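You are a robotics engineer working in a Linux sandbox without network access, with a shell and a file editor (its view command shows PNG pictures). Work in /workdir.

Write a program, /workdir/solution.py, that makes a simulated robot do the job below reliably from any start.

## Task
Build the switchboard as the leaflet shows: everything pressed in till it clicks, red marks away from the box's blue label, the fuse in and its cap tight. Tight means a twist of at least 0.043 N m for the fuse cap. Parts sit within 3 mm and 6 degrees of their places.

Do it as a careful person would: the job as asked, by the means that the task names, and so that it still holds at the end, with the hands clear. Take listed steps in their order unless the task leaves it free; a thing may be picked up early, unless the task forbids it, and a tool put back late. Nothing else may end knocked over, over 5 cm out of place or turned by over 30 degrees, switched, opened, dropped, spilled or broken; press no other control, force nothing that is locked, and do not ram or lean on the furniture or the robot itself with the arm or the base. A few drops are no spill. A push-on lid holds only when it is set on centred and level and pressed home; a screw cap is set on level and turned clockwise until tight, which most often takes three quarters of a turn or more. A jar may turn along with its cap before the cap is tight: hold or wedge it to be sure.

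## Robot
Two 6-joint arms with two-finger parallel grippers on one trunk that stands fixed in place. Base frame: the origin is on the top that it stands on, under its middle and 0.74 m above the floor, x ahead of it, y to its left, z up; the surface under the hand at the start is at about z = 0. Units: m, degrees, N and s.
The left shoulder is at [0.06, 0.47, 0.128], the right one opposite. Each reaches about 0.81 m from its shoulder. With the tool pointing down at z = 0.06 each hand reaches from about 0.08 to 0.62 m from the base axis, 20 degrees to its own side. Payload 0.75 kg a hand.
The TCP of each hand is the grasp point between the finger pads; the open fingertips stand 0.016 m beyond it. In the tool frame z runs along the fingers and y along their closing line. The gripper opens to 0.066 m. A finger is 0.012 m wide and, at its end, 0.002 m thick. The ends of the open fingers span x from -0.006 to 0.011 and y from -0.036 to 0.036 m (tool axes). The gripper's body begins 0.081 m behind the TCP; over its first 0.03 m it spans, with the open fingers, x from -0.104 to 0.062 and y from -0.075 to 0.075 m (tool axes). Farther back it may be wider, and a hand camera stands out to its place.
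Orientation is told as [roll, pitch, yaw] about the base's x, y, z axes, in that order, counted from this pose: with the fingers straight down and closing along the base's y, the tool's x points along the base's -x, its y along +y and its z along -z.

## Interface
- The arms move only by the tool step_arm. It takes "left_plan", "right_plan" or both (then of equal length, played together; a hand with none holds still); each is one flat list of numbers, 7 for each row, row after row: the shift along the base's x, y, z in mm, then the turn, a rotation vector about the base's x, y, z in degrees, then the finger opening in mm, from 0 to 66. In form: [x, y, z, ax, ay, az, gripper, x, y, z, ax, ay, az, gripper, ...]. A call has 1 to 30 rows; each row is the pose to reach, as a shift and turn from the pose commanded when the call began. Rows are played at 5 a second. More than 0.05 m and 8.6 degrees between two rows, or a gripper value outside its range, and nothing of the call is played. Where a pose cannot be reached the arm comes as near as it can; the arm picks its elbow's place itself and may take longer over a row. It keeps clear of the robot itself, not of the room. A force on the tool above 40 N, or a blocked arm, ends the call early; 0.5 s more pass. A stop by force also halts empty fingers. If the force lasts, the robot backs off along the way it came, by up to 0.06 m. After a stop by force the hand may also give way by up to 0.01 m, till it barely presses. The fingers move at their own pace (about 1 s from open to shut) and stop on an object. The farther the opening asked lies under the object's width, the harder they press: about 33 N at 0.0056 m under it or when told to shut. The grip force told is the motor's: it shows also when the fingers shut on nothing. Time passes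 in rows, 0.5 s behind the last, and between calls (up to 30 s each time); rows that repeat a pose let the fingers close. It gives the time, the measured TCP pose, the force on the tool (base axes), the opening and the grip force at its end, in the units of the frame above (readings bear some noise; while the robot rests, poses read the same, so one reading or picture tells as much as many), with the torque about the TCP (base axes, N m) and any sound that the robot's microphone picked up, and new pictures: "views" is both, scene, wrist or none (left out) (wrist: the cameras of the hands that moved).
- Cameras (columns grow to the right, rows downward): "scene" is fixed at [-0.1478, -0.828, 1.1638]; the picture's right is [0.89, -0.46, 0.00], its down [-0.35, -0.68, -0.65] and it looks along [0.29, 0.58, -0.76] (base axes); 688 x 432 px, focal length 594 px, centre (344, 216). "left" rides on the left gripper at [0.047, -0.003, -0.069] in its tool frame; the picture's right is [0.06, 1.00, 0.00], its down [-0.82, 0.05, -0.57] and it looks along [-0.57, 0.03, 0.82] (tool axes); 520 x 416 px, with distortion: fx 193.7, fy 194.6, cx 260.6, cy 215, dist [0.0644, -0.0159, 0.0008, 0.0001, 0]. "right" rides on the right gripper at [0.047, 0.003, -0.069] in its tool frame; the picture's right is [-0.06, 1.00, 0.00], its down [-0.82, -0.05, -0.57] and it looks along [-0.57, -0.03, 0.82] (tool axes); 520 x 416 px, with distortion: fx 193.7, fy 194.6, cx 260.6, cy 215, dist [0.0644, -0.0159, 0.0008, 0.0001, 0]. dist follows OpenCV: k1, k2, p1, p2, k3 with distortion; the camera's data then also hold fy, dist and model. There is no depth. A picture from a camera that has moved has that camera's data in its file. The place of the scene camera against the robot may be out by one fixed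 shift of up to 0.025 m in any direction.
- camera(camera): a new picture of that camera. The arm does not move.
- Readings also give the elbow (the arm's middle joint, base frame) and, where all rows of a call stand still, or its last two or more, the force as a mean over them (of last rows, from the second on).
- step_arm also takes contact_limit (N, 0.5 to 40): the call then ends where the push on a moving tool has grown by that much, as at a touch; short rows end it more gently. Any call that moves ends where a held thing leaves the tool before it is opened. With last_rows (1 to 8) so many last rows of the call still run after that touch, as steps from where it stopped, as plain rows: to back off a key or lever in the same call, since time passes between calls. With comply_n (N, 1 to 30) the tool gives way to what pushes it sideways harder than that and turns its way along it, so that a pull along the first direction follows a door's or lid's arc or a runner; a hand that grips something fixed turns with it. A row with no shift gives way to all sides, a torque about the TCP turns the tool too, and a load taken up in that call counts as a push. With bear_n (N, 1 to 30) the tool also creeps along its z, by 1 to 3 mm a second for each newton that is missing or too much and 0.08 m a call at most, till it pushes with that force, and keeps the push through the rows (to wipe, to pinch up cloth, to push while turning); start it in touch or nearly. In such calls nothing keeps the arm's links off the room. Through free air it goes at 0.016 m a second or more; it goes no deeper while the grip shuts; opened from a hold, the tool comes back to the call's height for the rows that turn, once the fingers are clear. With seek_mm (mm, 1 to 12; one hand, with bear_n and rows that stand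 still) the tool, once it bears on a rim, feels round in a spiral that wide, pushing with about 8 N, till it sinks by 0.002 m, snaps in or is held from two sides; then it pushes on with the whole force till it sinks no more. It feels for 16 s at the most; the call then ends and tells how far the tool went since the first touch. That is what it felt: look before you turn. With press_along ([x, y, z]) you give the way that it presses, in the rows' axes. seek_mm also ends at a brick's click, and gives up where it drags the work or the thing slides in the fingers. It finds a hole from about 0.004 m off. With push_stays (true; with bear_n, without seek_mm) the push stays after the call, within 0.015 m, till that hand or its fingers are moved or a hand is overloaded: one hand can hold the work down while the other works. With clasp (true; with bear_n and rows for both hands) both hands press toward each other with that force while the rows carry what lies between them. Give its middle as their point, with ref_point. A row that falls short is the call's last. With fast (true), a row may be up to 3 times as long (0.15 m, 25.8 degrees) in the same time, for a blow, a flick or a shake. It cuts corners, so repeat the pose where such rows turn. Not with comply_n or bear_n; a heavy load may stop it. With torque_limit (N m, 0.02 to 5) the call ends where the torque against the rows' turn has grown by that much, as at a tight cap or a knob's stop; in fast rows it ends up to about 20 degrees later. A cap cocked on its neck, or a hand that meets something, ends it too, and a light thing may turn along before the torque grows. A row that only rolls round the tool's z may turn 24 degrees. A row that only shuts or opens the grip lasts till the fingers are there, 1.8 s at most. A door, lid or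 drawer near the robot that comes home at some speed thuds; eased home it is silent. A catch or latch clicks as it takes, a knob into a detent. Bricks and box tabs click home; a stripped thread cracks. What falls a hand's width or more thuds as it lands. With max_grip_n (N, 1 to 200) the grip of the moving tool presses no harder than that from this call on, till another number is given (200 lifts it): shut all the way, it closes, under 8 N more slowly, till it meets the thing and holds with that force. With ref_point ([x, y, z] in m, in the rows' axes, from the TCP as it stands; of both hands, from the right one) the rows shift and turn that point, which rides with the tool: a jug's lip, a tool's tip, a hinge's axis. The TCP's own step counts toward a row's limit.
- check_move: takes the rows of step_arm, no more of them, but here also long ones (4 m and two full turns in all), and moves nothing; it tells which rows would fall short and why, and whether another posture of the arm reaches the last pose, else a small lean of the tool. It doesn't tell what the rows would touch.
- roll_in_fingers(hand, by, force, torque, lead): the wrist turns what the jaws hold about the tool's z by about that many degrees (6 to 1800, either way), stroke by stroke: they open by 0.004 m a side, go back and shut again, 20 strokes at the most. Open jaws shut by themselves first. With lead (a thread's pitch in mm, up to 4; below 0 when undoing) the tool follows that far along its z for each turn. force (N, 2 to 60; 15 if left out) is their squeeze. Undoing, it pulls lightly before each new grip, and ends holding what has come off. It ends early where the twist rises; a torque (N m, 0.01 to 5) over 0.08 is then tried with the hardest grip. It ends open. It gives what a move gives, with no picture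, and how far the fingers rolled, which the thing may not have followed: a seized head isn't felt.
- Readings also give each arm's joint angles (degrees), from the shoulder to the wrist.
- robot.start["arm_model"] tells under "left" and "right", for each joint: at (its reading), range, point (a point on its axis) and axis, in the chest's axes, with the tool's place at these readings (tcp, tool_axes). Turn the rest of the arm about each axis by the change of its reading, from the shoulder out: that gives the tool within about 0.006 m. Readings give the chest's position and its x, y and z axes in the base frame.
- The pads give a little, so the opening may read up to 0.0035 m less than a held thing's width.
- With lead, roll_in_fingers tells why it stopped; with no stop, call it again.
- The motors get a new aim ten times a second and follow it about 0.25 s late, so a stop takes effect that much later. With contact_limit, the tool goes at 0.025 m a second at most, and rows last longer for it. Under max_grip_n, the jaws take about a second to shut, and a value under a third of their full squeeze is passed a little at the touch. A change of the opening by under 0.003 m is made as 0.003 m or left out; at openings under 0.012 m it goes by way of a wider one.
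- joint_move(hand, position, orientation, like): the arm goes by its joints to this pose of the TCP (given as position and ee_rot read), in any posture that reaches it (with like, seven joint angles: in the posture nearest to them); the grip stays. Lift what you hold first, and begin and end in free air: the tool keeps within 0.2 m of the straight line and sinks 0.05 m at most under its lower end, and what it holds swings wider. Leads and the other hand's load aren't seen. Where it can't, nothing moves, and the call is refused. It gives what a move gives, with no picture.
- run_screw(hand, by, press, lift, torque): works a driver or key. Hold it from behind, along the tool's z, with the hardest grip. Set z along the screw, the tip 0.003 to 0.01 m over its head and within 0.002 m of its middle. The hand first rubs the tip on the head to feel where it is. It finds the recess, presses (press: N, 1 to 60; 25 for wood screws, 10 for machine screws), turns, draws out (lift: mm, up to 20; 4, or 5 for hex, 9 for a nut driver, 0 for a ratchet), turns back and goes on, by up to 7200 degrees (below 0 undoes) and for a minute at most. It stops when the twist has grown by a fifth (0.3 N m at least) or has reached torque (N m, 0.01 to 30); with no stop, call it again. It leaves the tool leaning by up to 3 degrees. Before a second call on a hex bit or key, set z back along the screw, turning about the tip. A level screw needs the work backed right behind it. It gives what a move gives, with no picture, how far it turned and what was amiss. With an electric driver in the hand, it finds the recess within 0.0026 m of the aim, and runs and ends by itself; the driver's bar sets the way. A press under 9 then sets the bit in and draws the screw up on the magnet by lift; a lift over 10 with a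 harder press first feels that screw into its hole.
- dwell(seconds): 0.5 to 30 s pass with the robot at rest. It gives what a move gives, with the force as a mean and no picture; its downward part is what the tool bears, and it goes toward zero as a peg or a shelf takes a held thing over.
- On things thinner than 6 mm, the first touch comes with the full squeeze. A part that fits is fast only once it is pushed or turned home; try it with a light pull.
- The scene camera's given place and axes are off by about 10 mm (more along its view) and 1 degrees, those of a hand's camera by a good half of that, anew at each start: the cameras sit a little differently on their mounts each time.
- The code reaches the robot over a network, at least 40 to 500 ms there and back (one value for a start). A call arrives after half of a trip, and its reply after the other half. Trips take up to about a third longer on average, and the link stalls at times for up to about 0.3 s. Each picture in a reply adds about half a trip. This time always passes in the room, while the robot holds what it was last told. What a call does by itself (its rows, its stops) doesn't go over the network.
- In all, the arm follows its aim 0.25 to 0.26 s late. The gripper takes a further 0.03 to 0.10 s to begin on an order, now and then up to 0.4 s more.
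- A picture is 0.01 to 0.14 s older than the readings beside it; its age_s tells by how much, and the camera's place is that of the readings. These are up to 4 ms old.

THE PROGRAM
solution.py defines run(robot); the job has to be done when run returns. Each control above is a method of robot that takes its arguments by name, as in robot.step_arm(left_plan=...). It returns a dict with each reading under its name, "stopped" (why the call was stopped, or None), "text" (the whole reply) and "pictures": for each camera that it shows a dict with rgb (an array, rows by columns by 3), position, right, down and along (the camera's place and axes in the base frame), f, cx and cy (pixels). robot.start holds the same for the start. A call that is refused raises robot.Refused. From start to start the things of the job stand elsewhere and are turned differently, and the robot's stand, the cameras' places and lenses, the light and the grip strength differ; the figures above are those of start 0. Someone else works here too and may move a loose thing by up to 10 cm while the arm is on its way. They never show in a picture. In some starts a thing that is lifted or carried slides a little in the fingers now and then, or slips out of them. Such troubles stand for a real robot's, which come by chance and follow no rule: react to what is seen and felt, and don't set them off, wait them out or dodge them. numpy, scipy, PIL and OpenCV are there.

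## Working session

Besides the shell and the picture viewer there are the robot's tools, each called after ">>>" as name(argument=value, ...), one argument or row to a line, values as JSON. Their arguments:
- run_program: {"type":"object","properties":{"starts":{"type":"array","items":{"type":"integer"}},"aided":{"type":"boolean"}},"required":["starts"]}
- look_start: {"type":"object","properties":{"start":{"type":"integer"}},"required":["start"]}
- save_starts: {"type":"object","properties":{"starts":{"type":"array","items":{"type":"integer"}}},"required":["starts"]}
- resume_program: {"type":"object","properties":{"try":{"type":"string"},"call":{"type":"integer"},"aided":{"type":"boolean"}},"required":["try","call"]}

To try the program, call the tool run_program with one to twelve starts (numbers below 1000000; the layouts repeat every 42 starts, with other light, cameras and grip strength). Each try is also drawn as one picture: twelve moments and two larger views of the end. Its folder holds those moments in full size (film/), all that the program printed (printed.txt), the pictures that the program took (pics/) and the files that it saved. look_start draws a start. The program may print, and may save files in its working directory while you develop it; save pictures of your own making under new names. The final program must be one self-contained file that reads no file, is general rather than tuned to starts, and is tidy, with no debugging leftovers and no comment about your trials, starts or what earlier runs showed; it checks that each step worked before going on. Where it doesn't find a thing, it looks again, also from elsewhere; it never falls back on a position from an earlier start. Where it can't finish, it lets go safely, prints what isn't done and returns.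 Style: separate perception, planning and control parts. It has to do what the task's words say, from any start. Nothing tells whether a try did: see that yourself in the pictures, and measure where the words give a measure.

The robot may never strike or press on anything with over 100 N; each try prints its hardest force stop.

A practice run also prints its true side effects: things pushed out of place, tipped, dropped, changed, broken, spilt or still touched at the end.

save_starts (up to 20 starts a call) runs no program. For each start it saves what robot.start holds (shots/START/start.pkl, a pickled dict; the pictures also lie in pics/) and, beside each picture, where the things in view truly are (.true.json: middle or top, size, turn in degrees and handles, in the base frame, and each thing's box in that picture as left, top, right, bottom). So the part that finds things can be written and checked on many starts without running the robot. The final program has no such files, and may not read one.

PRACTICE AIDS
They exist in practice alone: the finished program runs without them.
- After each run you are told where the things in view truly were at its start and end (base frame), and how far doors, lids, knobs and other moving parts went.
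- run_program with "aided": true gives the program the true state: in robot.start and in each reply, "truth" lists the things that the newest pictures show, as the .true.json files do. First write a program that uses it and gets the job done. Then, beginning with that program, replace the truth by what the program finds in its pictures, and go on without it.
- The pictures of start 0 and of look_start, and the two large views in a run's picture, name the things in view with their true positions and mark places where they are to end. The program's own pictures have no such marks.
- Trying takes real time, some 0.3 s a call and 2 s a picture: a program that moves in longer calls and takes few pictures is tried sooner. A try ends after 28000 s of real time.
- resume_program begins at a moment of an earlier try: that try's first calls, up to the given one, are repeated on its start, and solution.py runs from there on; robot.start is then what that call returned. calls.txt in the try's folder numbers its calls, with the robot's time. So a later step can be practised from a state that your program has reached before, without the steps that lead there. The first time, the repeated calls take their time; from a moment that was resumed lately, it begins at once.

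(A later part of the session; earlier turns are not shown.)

```bash
cd /workdir && wc -l src/* && cat src/55_skills.py
```

```text
    25 src/00_head.py
   144 src/10_geometry.py
   178 src/20_parts.py
   417 src/30_vision.py
   511 src/35_world.py
   432 src/40_planning.py
   113 src/50_control.py
   494 src/55_skills.py
   232 src/60_job.py
  2546 total
PARKED = {hand: radial_pose(hand, 0, 230, 290) for hand in HANDS}
IN_HAND = spread((0.9, 0.4, 0.9), (0.7, 1.2, 0.7))
HOPS = np.array([0 * Z, 1.2 * Y, -1.2 * Y, 1.6 * X, -1.6 * X, 0 * Z])
TIGHT = 2 * 0.043  # N m
CAP_OPENING = 30.0
BOX_CREEP = spread((2, 2, 0), (0, 0, 1))


class Worker:
    """Looks, takes and sets down, with the map kept up to date."""

    def __init__(self, robot):
        self.robot, self.world = robot, World()
        self.planner = Planner(self.world)
        self.arms = {hand: Arm(robot, hand) for hand in HANDS}
        self.busy, self.load, self.width, self.failed_grips = None, None, 0.0, []
        self.troubles = Trouble, robot.Refused, np.linalg.LinAlgError

    def where(self, hand):
        return self.world.hand_pose(hand, self.arms[hand].joints)

    def check_load(self, hand):
        """Notices where the carried part has left the fingers."""
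        if self.load is not None and self.arms[hand].opening < max(self.width - 8, 0.25 * self.width):
            thing, self.load = self.load, None
            self.world.lose(thing, self.where(hand)[:3, 3])
            raise Trouble(f'the {thing.kind} slipped out of the fingers')

    def follow(self, hand, path, **options):
        done = self.arms[hand].follow(path, **options)
        self.check_load(hand)
        return done

    def glide(self, hand, pose, step=12.0, **options):
        """Moves the hand straight to a pose."""
        here = self.where(hand)
        gap = untwist(inverse(here) @ pose)
        count = int(max(norm(gap[:3]) / step, norm(gap[3:]) / (4 * DEG))) + 1
        return self.follow(hand, self.world.joints_for(hand, blend(here, pose, np.arange(1, count + 1) / count)), **options)

    def rise(self, hand, height=HOVER):
        return self.glide(hand, raised(hand, shift(height * Z) @ self.where(hand), 0, 602))

    def lower(self, hand, pose, limit=6.0, step=3.0):
        """Lets the hand down to a pose in small steps. Tells how far above it something bore it up, or 0."""
        arm, height = self.arms[hand], self.where(hand)[2, 3] - pose[2, 3]
        way = np.sign(self.world.joints_for(hand, pose) - self.world.joints_for(hand, shift(Z) @ pose)) * (0, 1, 1, 0, 1, 0)
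        for left in np.linspace(height, 0, int(abs(height) / step) + 2)[1:]:
            arm.press(self.world.joints_for(hand, shift(left * Z) @ pose), way)
            self.check_load(hand)
            height = self.where(hand)[2, 3] - pose[2, 3]
            if height < 0.3:
                break
            if arm.force[2] > limit:
                note('   borne', height, arm.force)  #D
                arm.press(self.world.joints_for(hand, shift(height * Z) @ pose), way)
                return height
        return 0

    def bear(self, hand, pose, forces, floor=-np.inf):
        """Bears down with these forces in turn, over the place of a pose and no lower than a floor above it.

        Tells whether something clicked.
        """
        arm, clicks = self.arms[hand], self.arms[hand].clicks
        way = np.sign(self.world.joints_for(hand, pose) - self.world.joints_for(hand, shift(Z) @ pose)) * (0, 1, 1, 0, 1, 0)
        push = np.zeros(3)
        if not forces or self.where(hand)[2, 3] - pose[2, 3] < floor:
            return False
        for force in forces:
            height = self.where(hand)[2, 3] - pose[2, 3]
            if height < floor:
                break
            push[2] = -force
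            went = arm.press(self.world.joints_for(hand, shift(height * Z) @ pose), way, push)
            note('   bear', force, arm.force, (self.where(hand) - pose)[:3, 3])  #D
            push[:2] += 0.4 * arm.force[:2]
            if arm.clicks > clicks or not went:
                break
        arm.press(self.world.joints_for(hand, shift((self.where(hand)[2, 3] - pose[2, 3]) * Z) @ pose), 0)
        return arm.clicks > clicks

    def change_to(self, hand):
        """Gets the other hand out of this one's way."""
        if self.busy not in (None, hand):
            self.travel(self.busy, PARKED[self.busy])
        self.busy = hand

    def travel(self, hand, pose):
        """Takes the hand round the obstacles to a pose."""
        self.change_to(hand)
        arm = self.arms[hand]
        width = arm.jaws - JAW_ROOM if self.load is None else self.width
        for _ in range(2):
            paths = self.planner.routes(hand, arm.joints, pose, width, self.load)
            if self.follow(hand, next((path for path in paths if self.clears_body(hand, path, arm.jaws)), paths[0])):
                return
        raise Trouble(f'the {hand} arm was stopped on its way')

    def clears_body(self, hand, path, opening):
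        """Asks the robot about a path of joint angles that comes near its own body."""
        arm, path = self.arms[hand], np.array(path)
        if not near_the_body(chain(hand, path)[0]):
            return True
        rows = np.reshape(arm.rows(arm.aim(path[::-len(path) // 30][::-1], 0)), (-1, 7))
        rows[:, 6] = opening
        text = self.robot.check_move(**{f'{hand}_plan': rows.ravel().tolist()})['text']
        note('   check', chain(hand, path[-1])[0][:3, 3], text[:150]) if 'short' in text else 0  #D
        return 'body' not in text

    def reachable(self, hand, pose, width):
        """Rules out grips that have failed, and poses that the robot's own body is in the way of."""
        for other, failed in self.failed_grips:
            if other == hand and norm(pose[:3, 3] - failed[:3, 3]) < 15 and norm(untwist(inverse(failed) @ pose)[3:]) < 12 * DEG:
                return False
        if not near_the_body(pose):
            return True
        over = raised(hand, pose, 200, 580)
        descent = within_range(self.world.joints_for(hand, blend(over, shift(-3 * Z) @ pose, np.linspace(0, 1, 6))))
        return self.clears_body(hand, [*joint_steps(self.arms[hand].joints, descent[0]), *descent], min(width + JAW_ROOM, OPEN))

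    def look(self, hand, reach=280, lost=None):
        """Takes a picture and brings the map up to date with it."""
        view = self.arms[hand].view()
        self.world.prepare(view)
        self.check_load(hand)
        if self.load is not None:
            self.world.track(view, self.load)
        self.world.sweep(view, reach, lost)
        self.planner.relief.carve(view, self.world.camera(view))
        return view

    def look_at_box(self, hand):
        """Takes a picture in which the box, or most of what is in it, has to be where it is thought to be."""
        view = self.look(hand)
        if self.world.box.seen_in is not view and not self.world.measure_contents(view):
            self.rise(hand)
            self.find_box()
            raise Trouble('the box had moved')
        return view

    def survey(self):
        for hand, arm in self.arms.items():
            views = []
            for opening in (22, 44, OPEN):
                arm.set_jaws(opening)
                views.append(arm.view())
            self.world.mounts[hand], quality = find_mount(views)
            note(hand, 'mount', untwist(inverse(CAMERA_MOUNT[hand]) @ self.world.mounts[hand]) / [1, 1, 1, DEG, DEG, DEG], quality)  #D
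            self.travel(hand, PARKED[hand])
        views = []
        for hand in HANDS[::-1]:
            for pose in survey_poses(hand):
                self.travel(hand, pose)
                views.append(self.arms[hand].view())
        if not learn_world(self.world, views):
            raise Trouble('the box was not found')
        for view in views:
            self.world.sweep(view)
        for view in views:
            self.planner.relief.carve(view, self.world.camera(view))
        self.planner.relief.update(self.world)

    def take(self, thing, carry):
        """Grips a part as planned and lifts it. Tells False, with the hand still clear, if the plan is out of date."""
        world, hand, arm = self.world, carry.hand, self.arms[carry.hand]
        planned, kind = world.pose_of(thing), thing.kind
        if hand != self.busy:
            self.change_to(hand)
            if not self.reachable(hand, planned @ carry.grip, carry.width):
                return False
        arm.jaws = min(carry.width + JAW_ROOM, OPEN)
        self.travel(hand, shift(HOVER * Z) @ planned @ carry.grip)
        for height in (16, 0):
            view = self.look(hand)
            if thing.parent is not None:
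                world.measure(view, thing)
            change = untwist(inverse(planned) @ world.pose_of(thing))
            note('  take', thing.kind, height, thing.seen_in is view, change / [1, 1, 1, DEG, DEG, DEG])  #D
            if thing not in world.things or thing.kind != kind or norm(change[:3]) > 10 or norm(change[3:]) > 12 * DEG:
                self.rise(hand, HOVER - 16) if not height else None
                return False
            if height and view not in (thing.seen_in, thing.parent and thing.parent.seen_in):
                self.failed_grips.append((hand, planned @ carry.grip))
                if not thing.best_fit:
                    world.lose(thing, planned[:3, 3])
                thing.best_fit = 0
                raise Trouble(f'the {kind} is not clearly seen')
            pose = world.pose_of(thing) @ carry.grip
            if not self.glide(hand, shift(height * Z) @ pose):
                self.failed_grips.append((hand, pose))
                raise Trouble(f'the hand could not get down to the {kind}')
        for _ in range(2):
            if np.abs(self.where(hand)[:3, 3] - pose[:3, 3]).max() > 1.2:
                self.glide(hand, pose)
        miss = (inverse(self.where(hand)) @ pose)[:3, 3]
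        arm.set_jaws(0)
        note('  grip', miss, 'opening', arm.opening, carry.width)  #D
        opening = arm.opening
        if not max(-5, -carry.width / 2) < opening - carry.width < 3.5:
            arm.set_jaws(carry.width + JAW_ROOM)
            self.rise(hand)
            self.failed_grips.append((hand, pose))
            if kind == 'fuse' and thing.parent is not None and opening < 1 and thing.seen_in is not view:
                world.fuse_in_block = False
                world.lose(thing, pose[:3, 3])
            world.loosen(thing, spread((5, 5, 0), (0, 0, 10)))
            self.look(hand)
            raise Trouble(f'the grip on the {kind} is wrong')
        world.put(thing, shift(miss * (1, 0, 1)) @ inverse(carry.grip), IN_HAND, hand)
        if kind == 'knob':
            world.loosen(thing, turned(spread(0, (0, 0, 6)), inverse(thing.pose)))
        self.load, self.width = thing, carry.width
        world.fuse_in_block &= kind != 'fuse'
        self.rise(hand)
        self.look(hand)
        note('  held', untwist(thing.pose @ carry.grip) / [1, 1, 1, DEG, DEG, DEG])  #D
        return True

    def release(self, room=JAW_ROOM):
        thing, hand = self.load, self.load.parent
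        pose = self.where(hand) @ thing.pose
        self.load = None
        self.arms[hand].set_jaws(self.width + room)
        self.world.put(thing, pose, spread(2, 3))
        return pose

    def set_down(self, carry):
        """Stands the carried part on the table."""
        thing, hand = self.load, carry.hand
        self.travel(hand, shift(HOVER * Z) @ carry.target @ inverse(thing.pose))
        spin = thing.pose
        self.look(hand)
        if norm(untwist(inverse(spin) @ thing.pose)[3:]) > 8 * DEG:
            return
        lowest = off_the_table((carry.target @ inverse(thing.pose))[None], self.width)[0]
        self.glide(hand, shift(6 * Z) @ lowest)
        self.glide(hand, lowest, 3)
        pose = self.release()
        note('  set down', untwist(inverse(carry.target) @ pose) / [1, 1, 1, DEG, DEG, DEG])  #D
        self.world.put(thing, shift((pose - carry.target)[:3, 3] * (1, 1, 0)) @ carry.target, spread((2.5, 2.5, 0.25), (0.4, 0.4, 4)))
        self.rise(hand)
        self.look(hand)

    def lay_down(self):
        """Gets rid of a load that is held so awkwardly that it can't be stood anywhere."""
        thing, hand = self.load, self.load.parent
        pose = self.planner.laying_pose(thing, self.width)
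        self.travel(hand, shift(HOVER * Z) @ pose)
        self.glide(hand, shift(8 * Z) @ pose)
        self.lower(hand, pose)
        self.world.lose(thing, self.release(2 * JAW_ROOM)[:3, 3])
        self.rise(hand, 2 * HOVER)

    def hand_for(self, host, pose):
        """Where the hand must be for its load to be at a pose in another thing's frame."""
        return self.world.pose_of(host) @ pose @ inverse(self.load.pose)

    def bring(self, thing, host=None, goals=np.zeros((0, 4, 4)), costs=()):
        """Carries a part, with regrips on the table as needed, till it hangs over one of these poses in the
        host's frame, and tells which. Without goals it is stood upright on the table."""
        world, kind = self.world, thing.kind
        for _ in range(14):
            if thing not in world.things or (thing.kind != kind and host):
                raise Trouble(f'the {kind} is not where or what it seemed')
            self.planner.relief.update(world)
            carry = self.planner.next_carry(thing, world.pose_of(host) @ goals if host else goals, costs,
                                            self.reachable, self.width, host if host is not world.box else None)
            if carry is None:
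                if self.load is not None and not host:
                    self.lay_down()
                elif thing.fallen:
                    world.lose(thing, world.pose_of(thing)[:3, 3])
                raise Trouble(f'no way was found to move the {kind}')
            if self.load is None:
                self.take(thing, carry)
            elif carry.final:
                goal, grip = inverse(world.pose_of(host)) @ carry.target, thing.pose
                self.travel(carry.hand, shift(HOVER * Z) @ self.hand_for(host, goal))
                self.look(carry.hand)
                if norm(untwist(inverse(grip) @ thing.pose)[3:]) < 8 * DEG:
                    return goal
            else:
                self.set_down(carry)
                if host is None and self.load is None and world.pose_of(thing)[2, 2] > 0.99:
                    return None
        raise Trouble(f'the {kind} could not be brought to its place')

    def misfit(self, host, pose):
        """How the load is off a pose in the host's frame."""
        return untwist(inverse(self.world.pose_of(host) @ pose) @ self.where(self.load.parent) @ self.load.pose)

    def align(self, host, pose):
        """Holds the load at a pose in the host's frame, going by the pictures."""
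        hand = self.load.parent
        for _ in range(4):
            self.glide(hand, self.hand_for(host, pose))
            before = self.misfit(host, pose)
            view = self.look_at_box(hand)
            miss = self.misfit(host, pose)
            note('  align', miss / [1, 1, 1, DEG, DEG, DEG], (miss - before) / [1, 1, 1, DEG, DEG, DEG], self.load.seen_in is view)  #D
            if norm(miss[:2]) < 2.5 and norm(miss[3:]) < 1.5 * DEG:
                return

    def hover(self, hand, pose, tolerance):
        """Brings the hand over a pose as exactly as its joints allow."""
        for _ in range(4):
            miss = untwist(inverse(self.where(hand)) @ pose)
            if norm((self.where(hand) - pose)[:2, 3]) < tolerance and norm(miss[:3]) < 3 and norm(miss[3:]) < 0.6 * DEG:
                return
            self.glide(hand, pose)

    def insert(self, host, goal, entry, forces=(), lead_in=1.0):
        """Lets the load down into its place, whose mouth it meets so far above the goal, and tells how far above
        the goal it has come to rest. Where it is borne up at the mouth, it tries close by.

        Of the forces, the first two may be used at the mouth and the others farther in.
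        """
        hand = self.load.parent
        for hop in lead_in * HOPS:
            if not hop.any():
                self.align(host, shift((entry + 5) * Z) @ goal)
            pose = self.hand_for(host, shift(hop) @ goal)
            self.hover(hand, shift((entry + 4) * Z) @ pose, 0.6)
            if self.lower(hand, pose) > 1:
                self.bear(hand, pose, forces[:2], 1)
            note('  insert', hop, self.misfit(host, goal) / [1, 1, 1, DEG, DEG, DEG])  #D
            self.world.loosen(self.world.box, BOX_CREEP / 4)
            if self.misfit(host, goal)[2] < entry - 3.5:
                self.bear(hand, self.hand_for(host, goal @ shift(self.misfit(host, goal)[:3] * (1, 1, 0))), forces[2:], 1)
                self.world.loosen(self.world.box, BOX_CREEP)
                self.look(hand)
                miss = self.misfit(host, goal)
                note('  inserted', miss / [1, 1, 1, DEG, DEG, DEG])  #D
                if norm(miss[:2]) < 2.5 and miss[2] < entry - (5.5 if norm(miss[3:]) < 6 * DEG else 17):
                    return miss[2]
            self.rise(hand, entry + 5 - self.misfit(host, goal)[2])
        raise Trouble(f'the {self.load.kind} did not go into its place')

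    def turn_cap(self, axis, steps, twists):
        """Turns the gripped cap clockwise about an upright axis by so many steps at most. Tells whether it is tight.

        That shows in the twist on the wrist, as against those felt before, or else in that the box turns along.
        """
        world, hand, arm = self.world, self.busy, self.arms[self.busy]
        start, joints, box_before, dragged = self.where(hand), arm.joints, world.box.pose, 0
        blur = 0.25 * norm(start[:2, 2])
        for angle in TURNING_STEP * np.arange(1, steps + 1):
            spin = shift(axis) @ planar(0, 0, -angle, -CAP_PITCH * angle / (2 * np.pi)) @ shift(-axis)
            before, joints = joints, world.joints_for(hand, spin @ start)
            if not arm.press(joints, np.clip((joints - before) / DEG, -1, 1), -4 * Z):
                raise Trouble('the hand was stopped while it turned the cap')
            free_running = np.median([0.015] * 5 + twists)
            twists.append(arm.roll_torque)
            if twists[-1] - free_running < TIGHT / 2 - blur and not dragged:
                continue
            readings = [arm.roll_torque for _ in range(5) if arm.play([arm.command])]
            swing = np.r_[np.cross(Z, world.box.pose[:3, 3] - axis), Z] * 5 * DEG
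            world.loosen(world.box, np.outer(swing, swing) + BOX_CREEP / 4)
            self.look(hand)
            along = -heading((inverse(box_before) @ world.box.pose)[:, 0])
            box_before, dragged = world.box.pose, (dragged + 1) * (along > 0.4 * TURNING_STEP)
            note('   twist', len(twists) * 8, np.mean(readings) - free_running, free_running, blur, 'box', along / DEG)  #D
            if np.mean(readings) - free_running > TIGHT + blur or dragged > 1:
                return True
        return False

    def grip_cap(self, host, grip, hand):
        """Grips the cap that sits on its neck. The jaws shut about the neck's axis, which centres a loose cap."""
        world, arm = self.world, self.arms[hand]
        arm.jaws = CAP_OPENING
        self.travel(hand, shift(HOVER * Z) @ world.pose_of(host) @ grip)
        for height in (15, 0):
            self.look_at_box(hand)
            self.glide(hand, shift(height * Z) @ world.pose_of(host) @ grip)
        self.hover(hand, world.pose_of(host) @ grip, 0.6)
        arm.set_jaws(0)
        return 15 < arm.opening < 21

    def leave_cap(self):
        arm = self.arms[self.busy]
        arm.press(arm.joints, 0)
        arm.set_jaws(CAP_OPENING)
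        self.rise(self.busy, 25)
        self.world.loosen(self.world.box, BOX_CREEP)

    def push_home(self, thing, spot, travel, forces):
        """Presses with the fingertips on a spot of a part that has so far to go, till it clicks."""
        world, clicks = self.world, self.clicks()
        hand, pose, opening = self.planner.poke(thing, spot, sorted(HANDS, key=lambda hand: hand != self.busy))
        self.arms[hand].jaws = opening
        if hand != self.busy or norm((self.where(hand) - pose)[:, 2]) > 0.1 or norm((self.where(hand) - pose)[:, 0]) > 0.1:
            self.travel(hand, shift(HOVER * Z) @ pose)
            before = world.pose_of(thing)
            self.look_at_box(hand)
            pose = world.pose_of(thing) @ inverse(before) @ pose
        self.arms[hand].set_jaws(opening)
        self.glide(hand, shift(5 * Z) @ pose)
        self.hover(hand, shift(5 * Z) @ pose, 1)
        self.lower(hand, shift(-(travel + 3) * Z) @ pose, 4)
        if self.clicks() == clicks:
            self.bear(hand, pose, forces)
        self.rise(hand, 20)
        self.arms[hand].jaws = OPEN
        self.rise(hand, HOVER - 20)
        world.loosen(world.box, BOX_CREEP)

    def clicks(self):
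        return sum(arm.clicks for arm in self.arms.values())

    def look_at(self, point, tried, facing=Z, distances=(150, 200, 260), without=(), lost=None):
        """Looks at a point from a place unlike those tried before; gives the picture, or None."""
        hands = HANDS if self.load is None else [self.load.parent]
        choices = itertools.islice(self.planner.viewpoints(point, facing, distances, tried, hands, without), 8)
        choice = next((choice for choice in choices if self.reachable(*choice, OPEN)), None)
        if choice is None:
            return None
        if self.load is None:
            self.arms[choice[0]].jaws = OPEN
        self.travel(*choice)
        view = self.look(choice[0], 400, lost)
        tried.append(self.world.camera(view)[:3, 3])
        return view

    def inspect(self, thing, margin):
        """Looks at a part's face till its kind and the side of its mark are clear."""
        tried = []
        while thing in self.world.things and thing.certainty < margin and len(tried) < 3:
            pose = self.world.pose_of(thing)
            if not self.look_at(apply(pose, thing.shape.high * Z), tried, pose[:3, 2], without=[thing]):
                return
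            note('  inspect', thing.kind, thing.kind_margin, thing.turn_margin)  #D

    def find_box(self):
        tried, box = [], self.world.box
        for _ in range(4):
            view = self.look_at(apply(box.pose, 60 * Z), tried, distances=(260, 300))
            if view and self.world.refind_box(view):
                return
        raise Trouble('the box is lost')

    def search_round(self, kind, found, place, views, count=3, distances=(200, 240)):
        """Looks at a place from several sides, and closer at what may be a part that lies tilted there."""
        for _ in range(2):
            tried = []
            for _ in range(count):
                view = self.look_at(place, tried, distances=distances, lost=kind)
                views += [view] if view else []
                if found():
                    return True
            near = [view for view in views if norm(self.world.camera(view)[:3, 3] - place) < 330][-7:]
            pose = self.world.guess_fallen(near, kind, place, self.planner.relief.distance) if len(tried) > 1 else None
            if pose is None:
                return False
            place, count, distances = apply(pose, SHAPES[kind].middle), 4, (130, 170)
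        self.world.add_fallen(kind, pose, near[::-1])
        return found()

    def search(self, kind, found):
        """Looks where something was lost, on the box, at what is unexplained, and all over the table, till found() holds."""
        world, search_round = self.world, functools.partial(self.search_round, kind, found, views=[])
        note('  SEARCH', kind, world.last_loss, np.round([p for p in world.open_riddles() if self.planner.in_the_open(p)][:8]).tolist())  #D
        if world.last_loss is not None and search_round(world.last_loss, distances=(240, 290)):
            return True
        if search_round(apply(world.box.pose, PLATE_TOP * Z)):
            return True
        for azimuth, count in ((8, 1), (-8, 3)):
            for place in [place for place in world.open_riddles() if self.planner.in_the_open(place)][:8]:
                if search_round(place, count=count, distances=(150, 200, 260)):
                    return True
            for thing in world.standing():
                if thing.parent is None and thing.best_fit < 0.85:
                    world.remove(thing)
            for hand in HANDS:
                self.arms[hand].jaws = OPEN
                for pose in survey_poses(hand, azimuth):
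                    self.travel(hand, pose)
                    self.look(hand, 400, kind)
                    if found():
                        return True
        return False

    def recover(self):
        """Gets the hand clear after a trouble, and stands its load on the table."""
        if self.busy and self.where(self.busy)[2, 3] < 90:
            self.rise(self.busy, 110 - self.where(self.busy)[2, 3])
        if self.load is not None:
            self.bring(self.load)

    def withdraw(self):
        """Leaves the hands empty and clear of everything, as far as that can be done."""
        for move in (self.recover, self.recover, lambda: self.busy and self.travel(self.busy, PARKED[self.busy])):
            with contextlib.suppress(*self.troubles):
                move()
```

```bash
cd /workdir && cat src/60_job.py
```

```text
# ======================================================================================================
# The job
# ======================================================================================================

HALF_TURNS, ANY_TURN = (planar(0, 0, np.arange(0, 360, step) * DEG) for step in (180, 30))
PRESS_FORCES = (10, 15, 20, 24, 28, 32, 35, 35)
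PRESS_SPOTS = {'switch': [(0, 0, 33.5)], 'fuse holder': [(0, 0, NECK_TOP)], 'pilot light': [(0, 0, 32)],
               'bell push': [(0, 0, 33.3)], 'regulator': [(0, -9, FACE_HEIGHT)], 'socket': [(0, 0, FACE_HEIGHT)],
               'frame': [(x, 0, 8) for x in (0, 30, -30)], 'knob': [(0, 0, 16)]}
KIT = [kind for kind, _ in SLOTS] + ['frame', 'frame', 'knob', 'fuse', 'fuse cap']


class Job:
    """The leaflet's steps, each tried again where it goes wrong."""

    def __init__(self, robot):
        self.worker = Worker(robot)
        self.world, self.planner = self.worker.world, self.worker.planner
        self.fitted, self.twists, self.earlier_clicks = {}, [], 0

    def candidates(self, kind):
        """The loose parts that lie on the box and may be of this kind, or else that seem to be, or else that may be."""
        parts = [thing for thing in self.world.things if kind in thing.kinds and thing not in self.fitted.values()
                 and (thing.kind == kind or thing.kind_margin < SURE)]
        in_the_way = [part for part in parts if part.fallen and apply(part.pose, part.shape.middle)[2] > 30]
        return in_the_way or [part for part in parts if part.kind == kind and part.kind_margin > SURE / 3] or parts

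    def all_known(self, kind):
        """Whether the map holds as many parts with this kind's outline as the kit has."""
        kinds = LOOKALIKES[kind][0]
        return sum(thing.kind in kinds for thing in self.world.things) >= sum(other in kinds for other in KIT)

    def choose(self, kind):
        """A loose part that is surely of this kind."""
        worker = self.worker
        if not self.all_known(kind):
            worker.search(kind, lambda: self.all_known(kind))
        if not self.candidates(kind):
            for thing in self.world.things:
                if kind in thing.kinds and thing.parent is None:
                    thing.forget_votes()
        for _ in range(20):
            if not self.candidates(kind) and not worker.search(kind, lambda: self.candidates(kind)):
                break
            part = min(self.candidates(kind), key=lambda part: (
                part.parent is None, -part.certainty, -(part.parent or part).best_fit))
            if part.certainty < SURE and part.parent is None:
                worker.inspect(part, SURE)
            if part.kind == kind and part.certainty > SURE / 2 and part in self.world.things:
                return part
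            if part in self.world.things and (part.certainty < SURE / 2 or part.fallen):
                worker.bring(part)
        raise Missing(f'no {kind} was found')

    def settle(self, part, pose, doubt):
        """Finds how high a part sits in the box, which is thought to be at a pose. Tells whether it was seen."""
        worker, world = self.worker, self.world
        world.put(part, pose, spread((0.3, 0.3, doubt), 0.5), world.box)
        return world.measure(worker.look_at_box(worker.busy), part)

    def leave(self, name, *guesses):
        """Lets go of the load in the box, and makes sure that it is there."""
        self.fitted[name] = self.worker.load
        self.worker.release(8)
        self.world.put(self.fitted[name], guesses[0][0], spread(1, 1), self.world.box)
        self.worker.rise(self.worker.busy, 25)
        self.verify(name, *guesses)

    def verify(self, name, *guesses):
        """Makes sure that a part is in the box, at one of these (pose, doubt) pairs."""
        part, tried = self.fitted[name], []
        while not any(self.settle(part, *guess) for guess in guesses):
            middle = apply(self.world.pose_of(part), part.shape.high * Z)
            if len(tried) > 1 or not self.worker.look_at(middle, tried, without=[part]):
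                self.forget(name)

    def forget(self, name):
        part = self.fitted.pop(name)
        self.world.lose(part, self.world.pose_of(part)[:3, 3])
        raise Trouble(f'the {part.kind} is not where it was left')

    def fit_module(self, number):
        kind, seat = SLOTS[number]
        worker, world = self.worker, self.world
        if number not in self.fitted:
            part = self.choose(kind)
            spins = HALF_TURNS[:part.shape.turns]
            goals = np.array([shift(height * Z) @ seat @ spin for height in (5, 9, 13) for spin in spins])
            goal = worker.bring(part, world.box, goals, np.repeat([0, 0.7, 2], len(spins)))
            stop = goal[2, 3] - seat[2, 3]
            height = worker.insert(world.box, goal, BODY_HEIGHT - stop, (10, 12, 14, 17, 20, 20))
            note('  let go at', height + stop)  #D
            self.leave(number, (shift(height * Z) @ goal, 4), (shift((1 - stop) * Z) @ goal, 1.5))
            note('  rest', mm(inverse(seat) @ part.pose))  #D
            if not world.face_is_right(part):
                del self.fitted[number]
                part.forget_votes()
                worker.bring(part)
                raise Trouble(f'what was taken for the {kind} has another face')
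        self.press_home(number, seat @ planar(0, 0, np.pi * (self.fitted[number].pose[0, 0] < 0)))

    def clicked(self):
        return self.worker.clicks() > self.earlier_clicks

    def press_home(self, name, seat):
        """Presses a part till it clicks. Unless it does so, or sits flush after all, it counts as loose."""
        part = self.fitted[name]
        for spot in (3 * PRESS_SPOTS[part.kind])[:3]:
            if not self.clicked():
                self.worker.push_home(part, spot, part.pose[2, 3] - seat[2, 3] + 1, PRESS_FORCES)
                seen = self.settle(part, seat, 1.5) or self.settle(part, shift(5 * Z) @ seat, 4)
                note('  pushed', part.kind, seen, self.clicked(), mm(inverse(seat) @ part.pose))  #D
        if not self.clicked() and part.pose[2, 3] - seat[2, 3] > 0.8:
            del self.fitted[name]
            raise Trouble(f'the {part.kind} did not click')
        note('  SEATED', name, part.kind, self.clicked(), mm(inverse(seat) @ part.pose))  #D
        self.world.put(part, seat, spread(0.2, 0.3), self.world.box)

    def press_on(self, name, kind, host, seats, entry):
        """Sets a frame or the knob on and presses it home, in the grip or else with the fingertips."""
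        worker, world = self.worker, self.world
        in_box = inverse(world.box.pose) @ world.pose_of(host)
        if name not in self.fitted:
            goal = worker.bring(self.choose(kind), host, seats, np.zeros(len(seats)))
            worker.insert(host, goal, entry, (8, 10), 1.3)
            if not self.clicked():
                worker.bear(worker.busy, worker.hand_for(host, goal), PRESS_FORCES)
            self.leave(name, (in_box @ goal, 1.5))
        self.press_home(name, max(in_box @ seats, key=lambda seat: seat[:3, 0] @ self.fitted[name].pose[:3, 0]))

    def fit_frame(self, number):
        self.press_on(f'frame {number}', 'frame', self.world.box, FRAME_SEATS[number] @ HALF_TURNS, 9)

    def fit_knob(self):
        self.press_on('knob', 'knob', self.fitted[REGULATOR], FACE_SEAT[None], SHAFT_TOP - FACE_HEIGHT)

    def fit_fuse(self):
        worker, world, holder = self.worker, self.world, self.fitted[HOLDER]
        if 'fuse' in self.fitted:
            return self.verify('fuse', (holder.pose @ FUSE_SEAT, 1))
        part = self.choose('fuse')
        ends = np.array([np.eye(4), rigid(turn(np.pi * Y), 32 * Z)])
        goals = (shift(2 * Z) @ FUSE_SEAT @ ANY_TURN[:, None] @ ends).reshape(-1, 4, 4)
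        goal = worker.bring(part, holder, goals, np.zeros(len(goals)))
        if goal[2, 2] < 0:
            goal = goal @ ends[1]
            world.put(part, part.pose @ ends[1], IN_HAND, part.parent)
        worker.insert(holder, goal, NECK_TOP - goal[2, 3], lead_in=1.8)
        self.leave('fuse', (holder.pose @ FUSE_SEAT, 1))
        note('  SEATED fuse', mm(inverse(holder.pose @ FUSE_SEAT) @ part.pose))  #D

    def plan_stroke(self, grips, hands):
        """The hand for a stroke of the cap, its first pose in the holder's frame, and the number of steps."""
        holder = self.fitted[HOLDER]
        inside = [self.fitted[name] for name in (HOLDER, 'fuse', 'cap') if name in self.fitted]
        hand, poses = self.planner.stroke(self.world.pose_of(holder) @ CAP_ON_NECK, grips, hands, inside)
        note('  stroke', hand, len(poses) * 8, poses[0][:3, 2])  #D
        return hand, CAP_ON_NECK @ poses[0], len(poses) - 1

    def seat_cap(self):
        """Sets the cap on its neck and keeps hold of it. Tells by how many steps it can be turned in that grip."""
        worker, holder, cap = self.worker, self.fitted[HOLDER], self.choose('fuse cap')
        worker.bring(cap, holder, CAP_ON_NECK @ ANY_TURN, np.zeros(len(ANY_TURN)))
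        hand, grip, steps = self.plan_stroke([inverse(cap.pose)], [cap.parent])
        goal = shift(-Z) @ grip @ cap.pose
        worker.travel(hand, shift(HOVER * Z) @ worker.hand_for(holder, goal))
        worker.look(hand)
        worker.insert(holder, goal, 13, lead_in=1.8)
        self.fitted['cap'], self.twists, worker.load = cap, [], None
        self.world.put(cap, holder.pose @ CAP_ON_NECK, spread(0.5, 1), self.world.box)
        return steps

    def regrip_cap(self):
        hand, grip, steps = self.plan_stroke(TURNING_GRIPS, HANDS)
        if not self.worker.grip_cap(self.fitted[HOLDER], grip, hand):
            self.worker.leave_cap()
            self.forget('cap')
        return steps

    def fit_cap(self):
        worker, holder, tight = self.worker, self.fitted[HOLDER], False
        while not tight:
            if len(self.twists) * TURNING_STEP > 6 * 2 * np.pi:
                raise Trouble('the cap does not get tight')
            steps = self.regrip_cap() if 'cap' in self.fitted else self.seat_cap()
            try:
                tight = worker.turn_cap(self.world.pose_of(holder)[:3, 3], steps, self.twists)
            finally:
                worker.leave_cap()
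        cap, seat = self.fitted['cap'], holder.pose @ FACE_SEAT
        self.verify('cap', (seat, 1.5))
        note('  SEATED cap', len(self.twists) * 8, mm(inverse(seat) @ cap.pose))  #D
        if cap.pose[2, 3] - seat[2, 3] > 1.2:
            raise Trouble('the cap is tight but stands proud')

    def persist(self, step):
        """Tries a step till it works. Gives None then, or else the last trouble."""
        self.earlier_clicks, tries, last = self.worker.clicks(), 9, None
        while tries > 0:
            try:
                if last:
                    self.worker.recover()
                step()
                return None
            except self.worker.troubles as trouble:
                note('TROUBLE', trouble)  #D
                last, tries = trouble, tries - (4 if isinstance(trouble, Missing) else 1)
        return last

    def steps(self):
        """The leaflet's steps, each with its name."""
        yield 'finding the parts', self.worker.survey
        for number, (kind, _) in enumerate(SLOTS):
            yield f'module {number + 1} ({kind})', functools.partial(self.fit_module, number)
        for number in range(len(FRAME_SEATS)):
            yield f'cover frame {number + 1}', functools.partial(self.fit_frame, number)
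        yield from (('knob', self.fit_knob), ('fuse', self.fit_fuse), ('fuse cap', self.fit_cap))

    def work(self, steps):
        """Takes the steps in their order, as far as they work, and leaves the hands clear."""
        for done, (_, step) in enumerate(steps):
            trouble = self.persist(step)
            if trouble:
                print(f'Stopped: {trouble}. Not done:', ', '.join(name for name, _ in steps[done:]))
                break
            checkpoint(str(len(steps) - done - 1), self)  #D
        self.worker.withdraw()


def run(robot):
    job = Job(robot)
    job.work(list(job.steps()))
```

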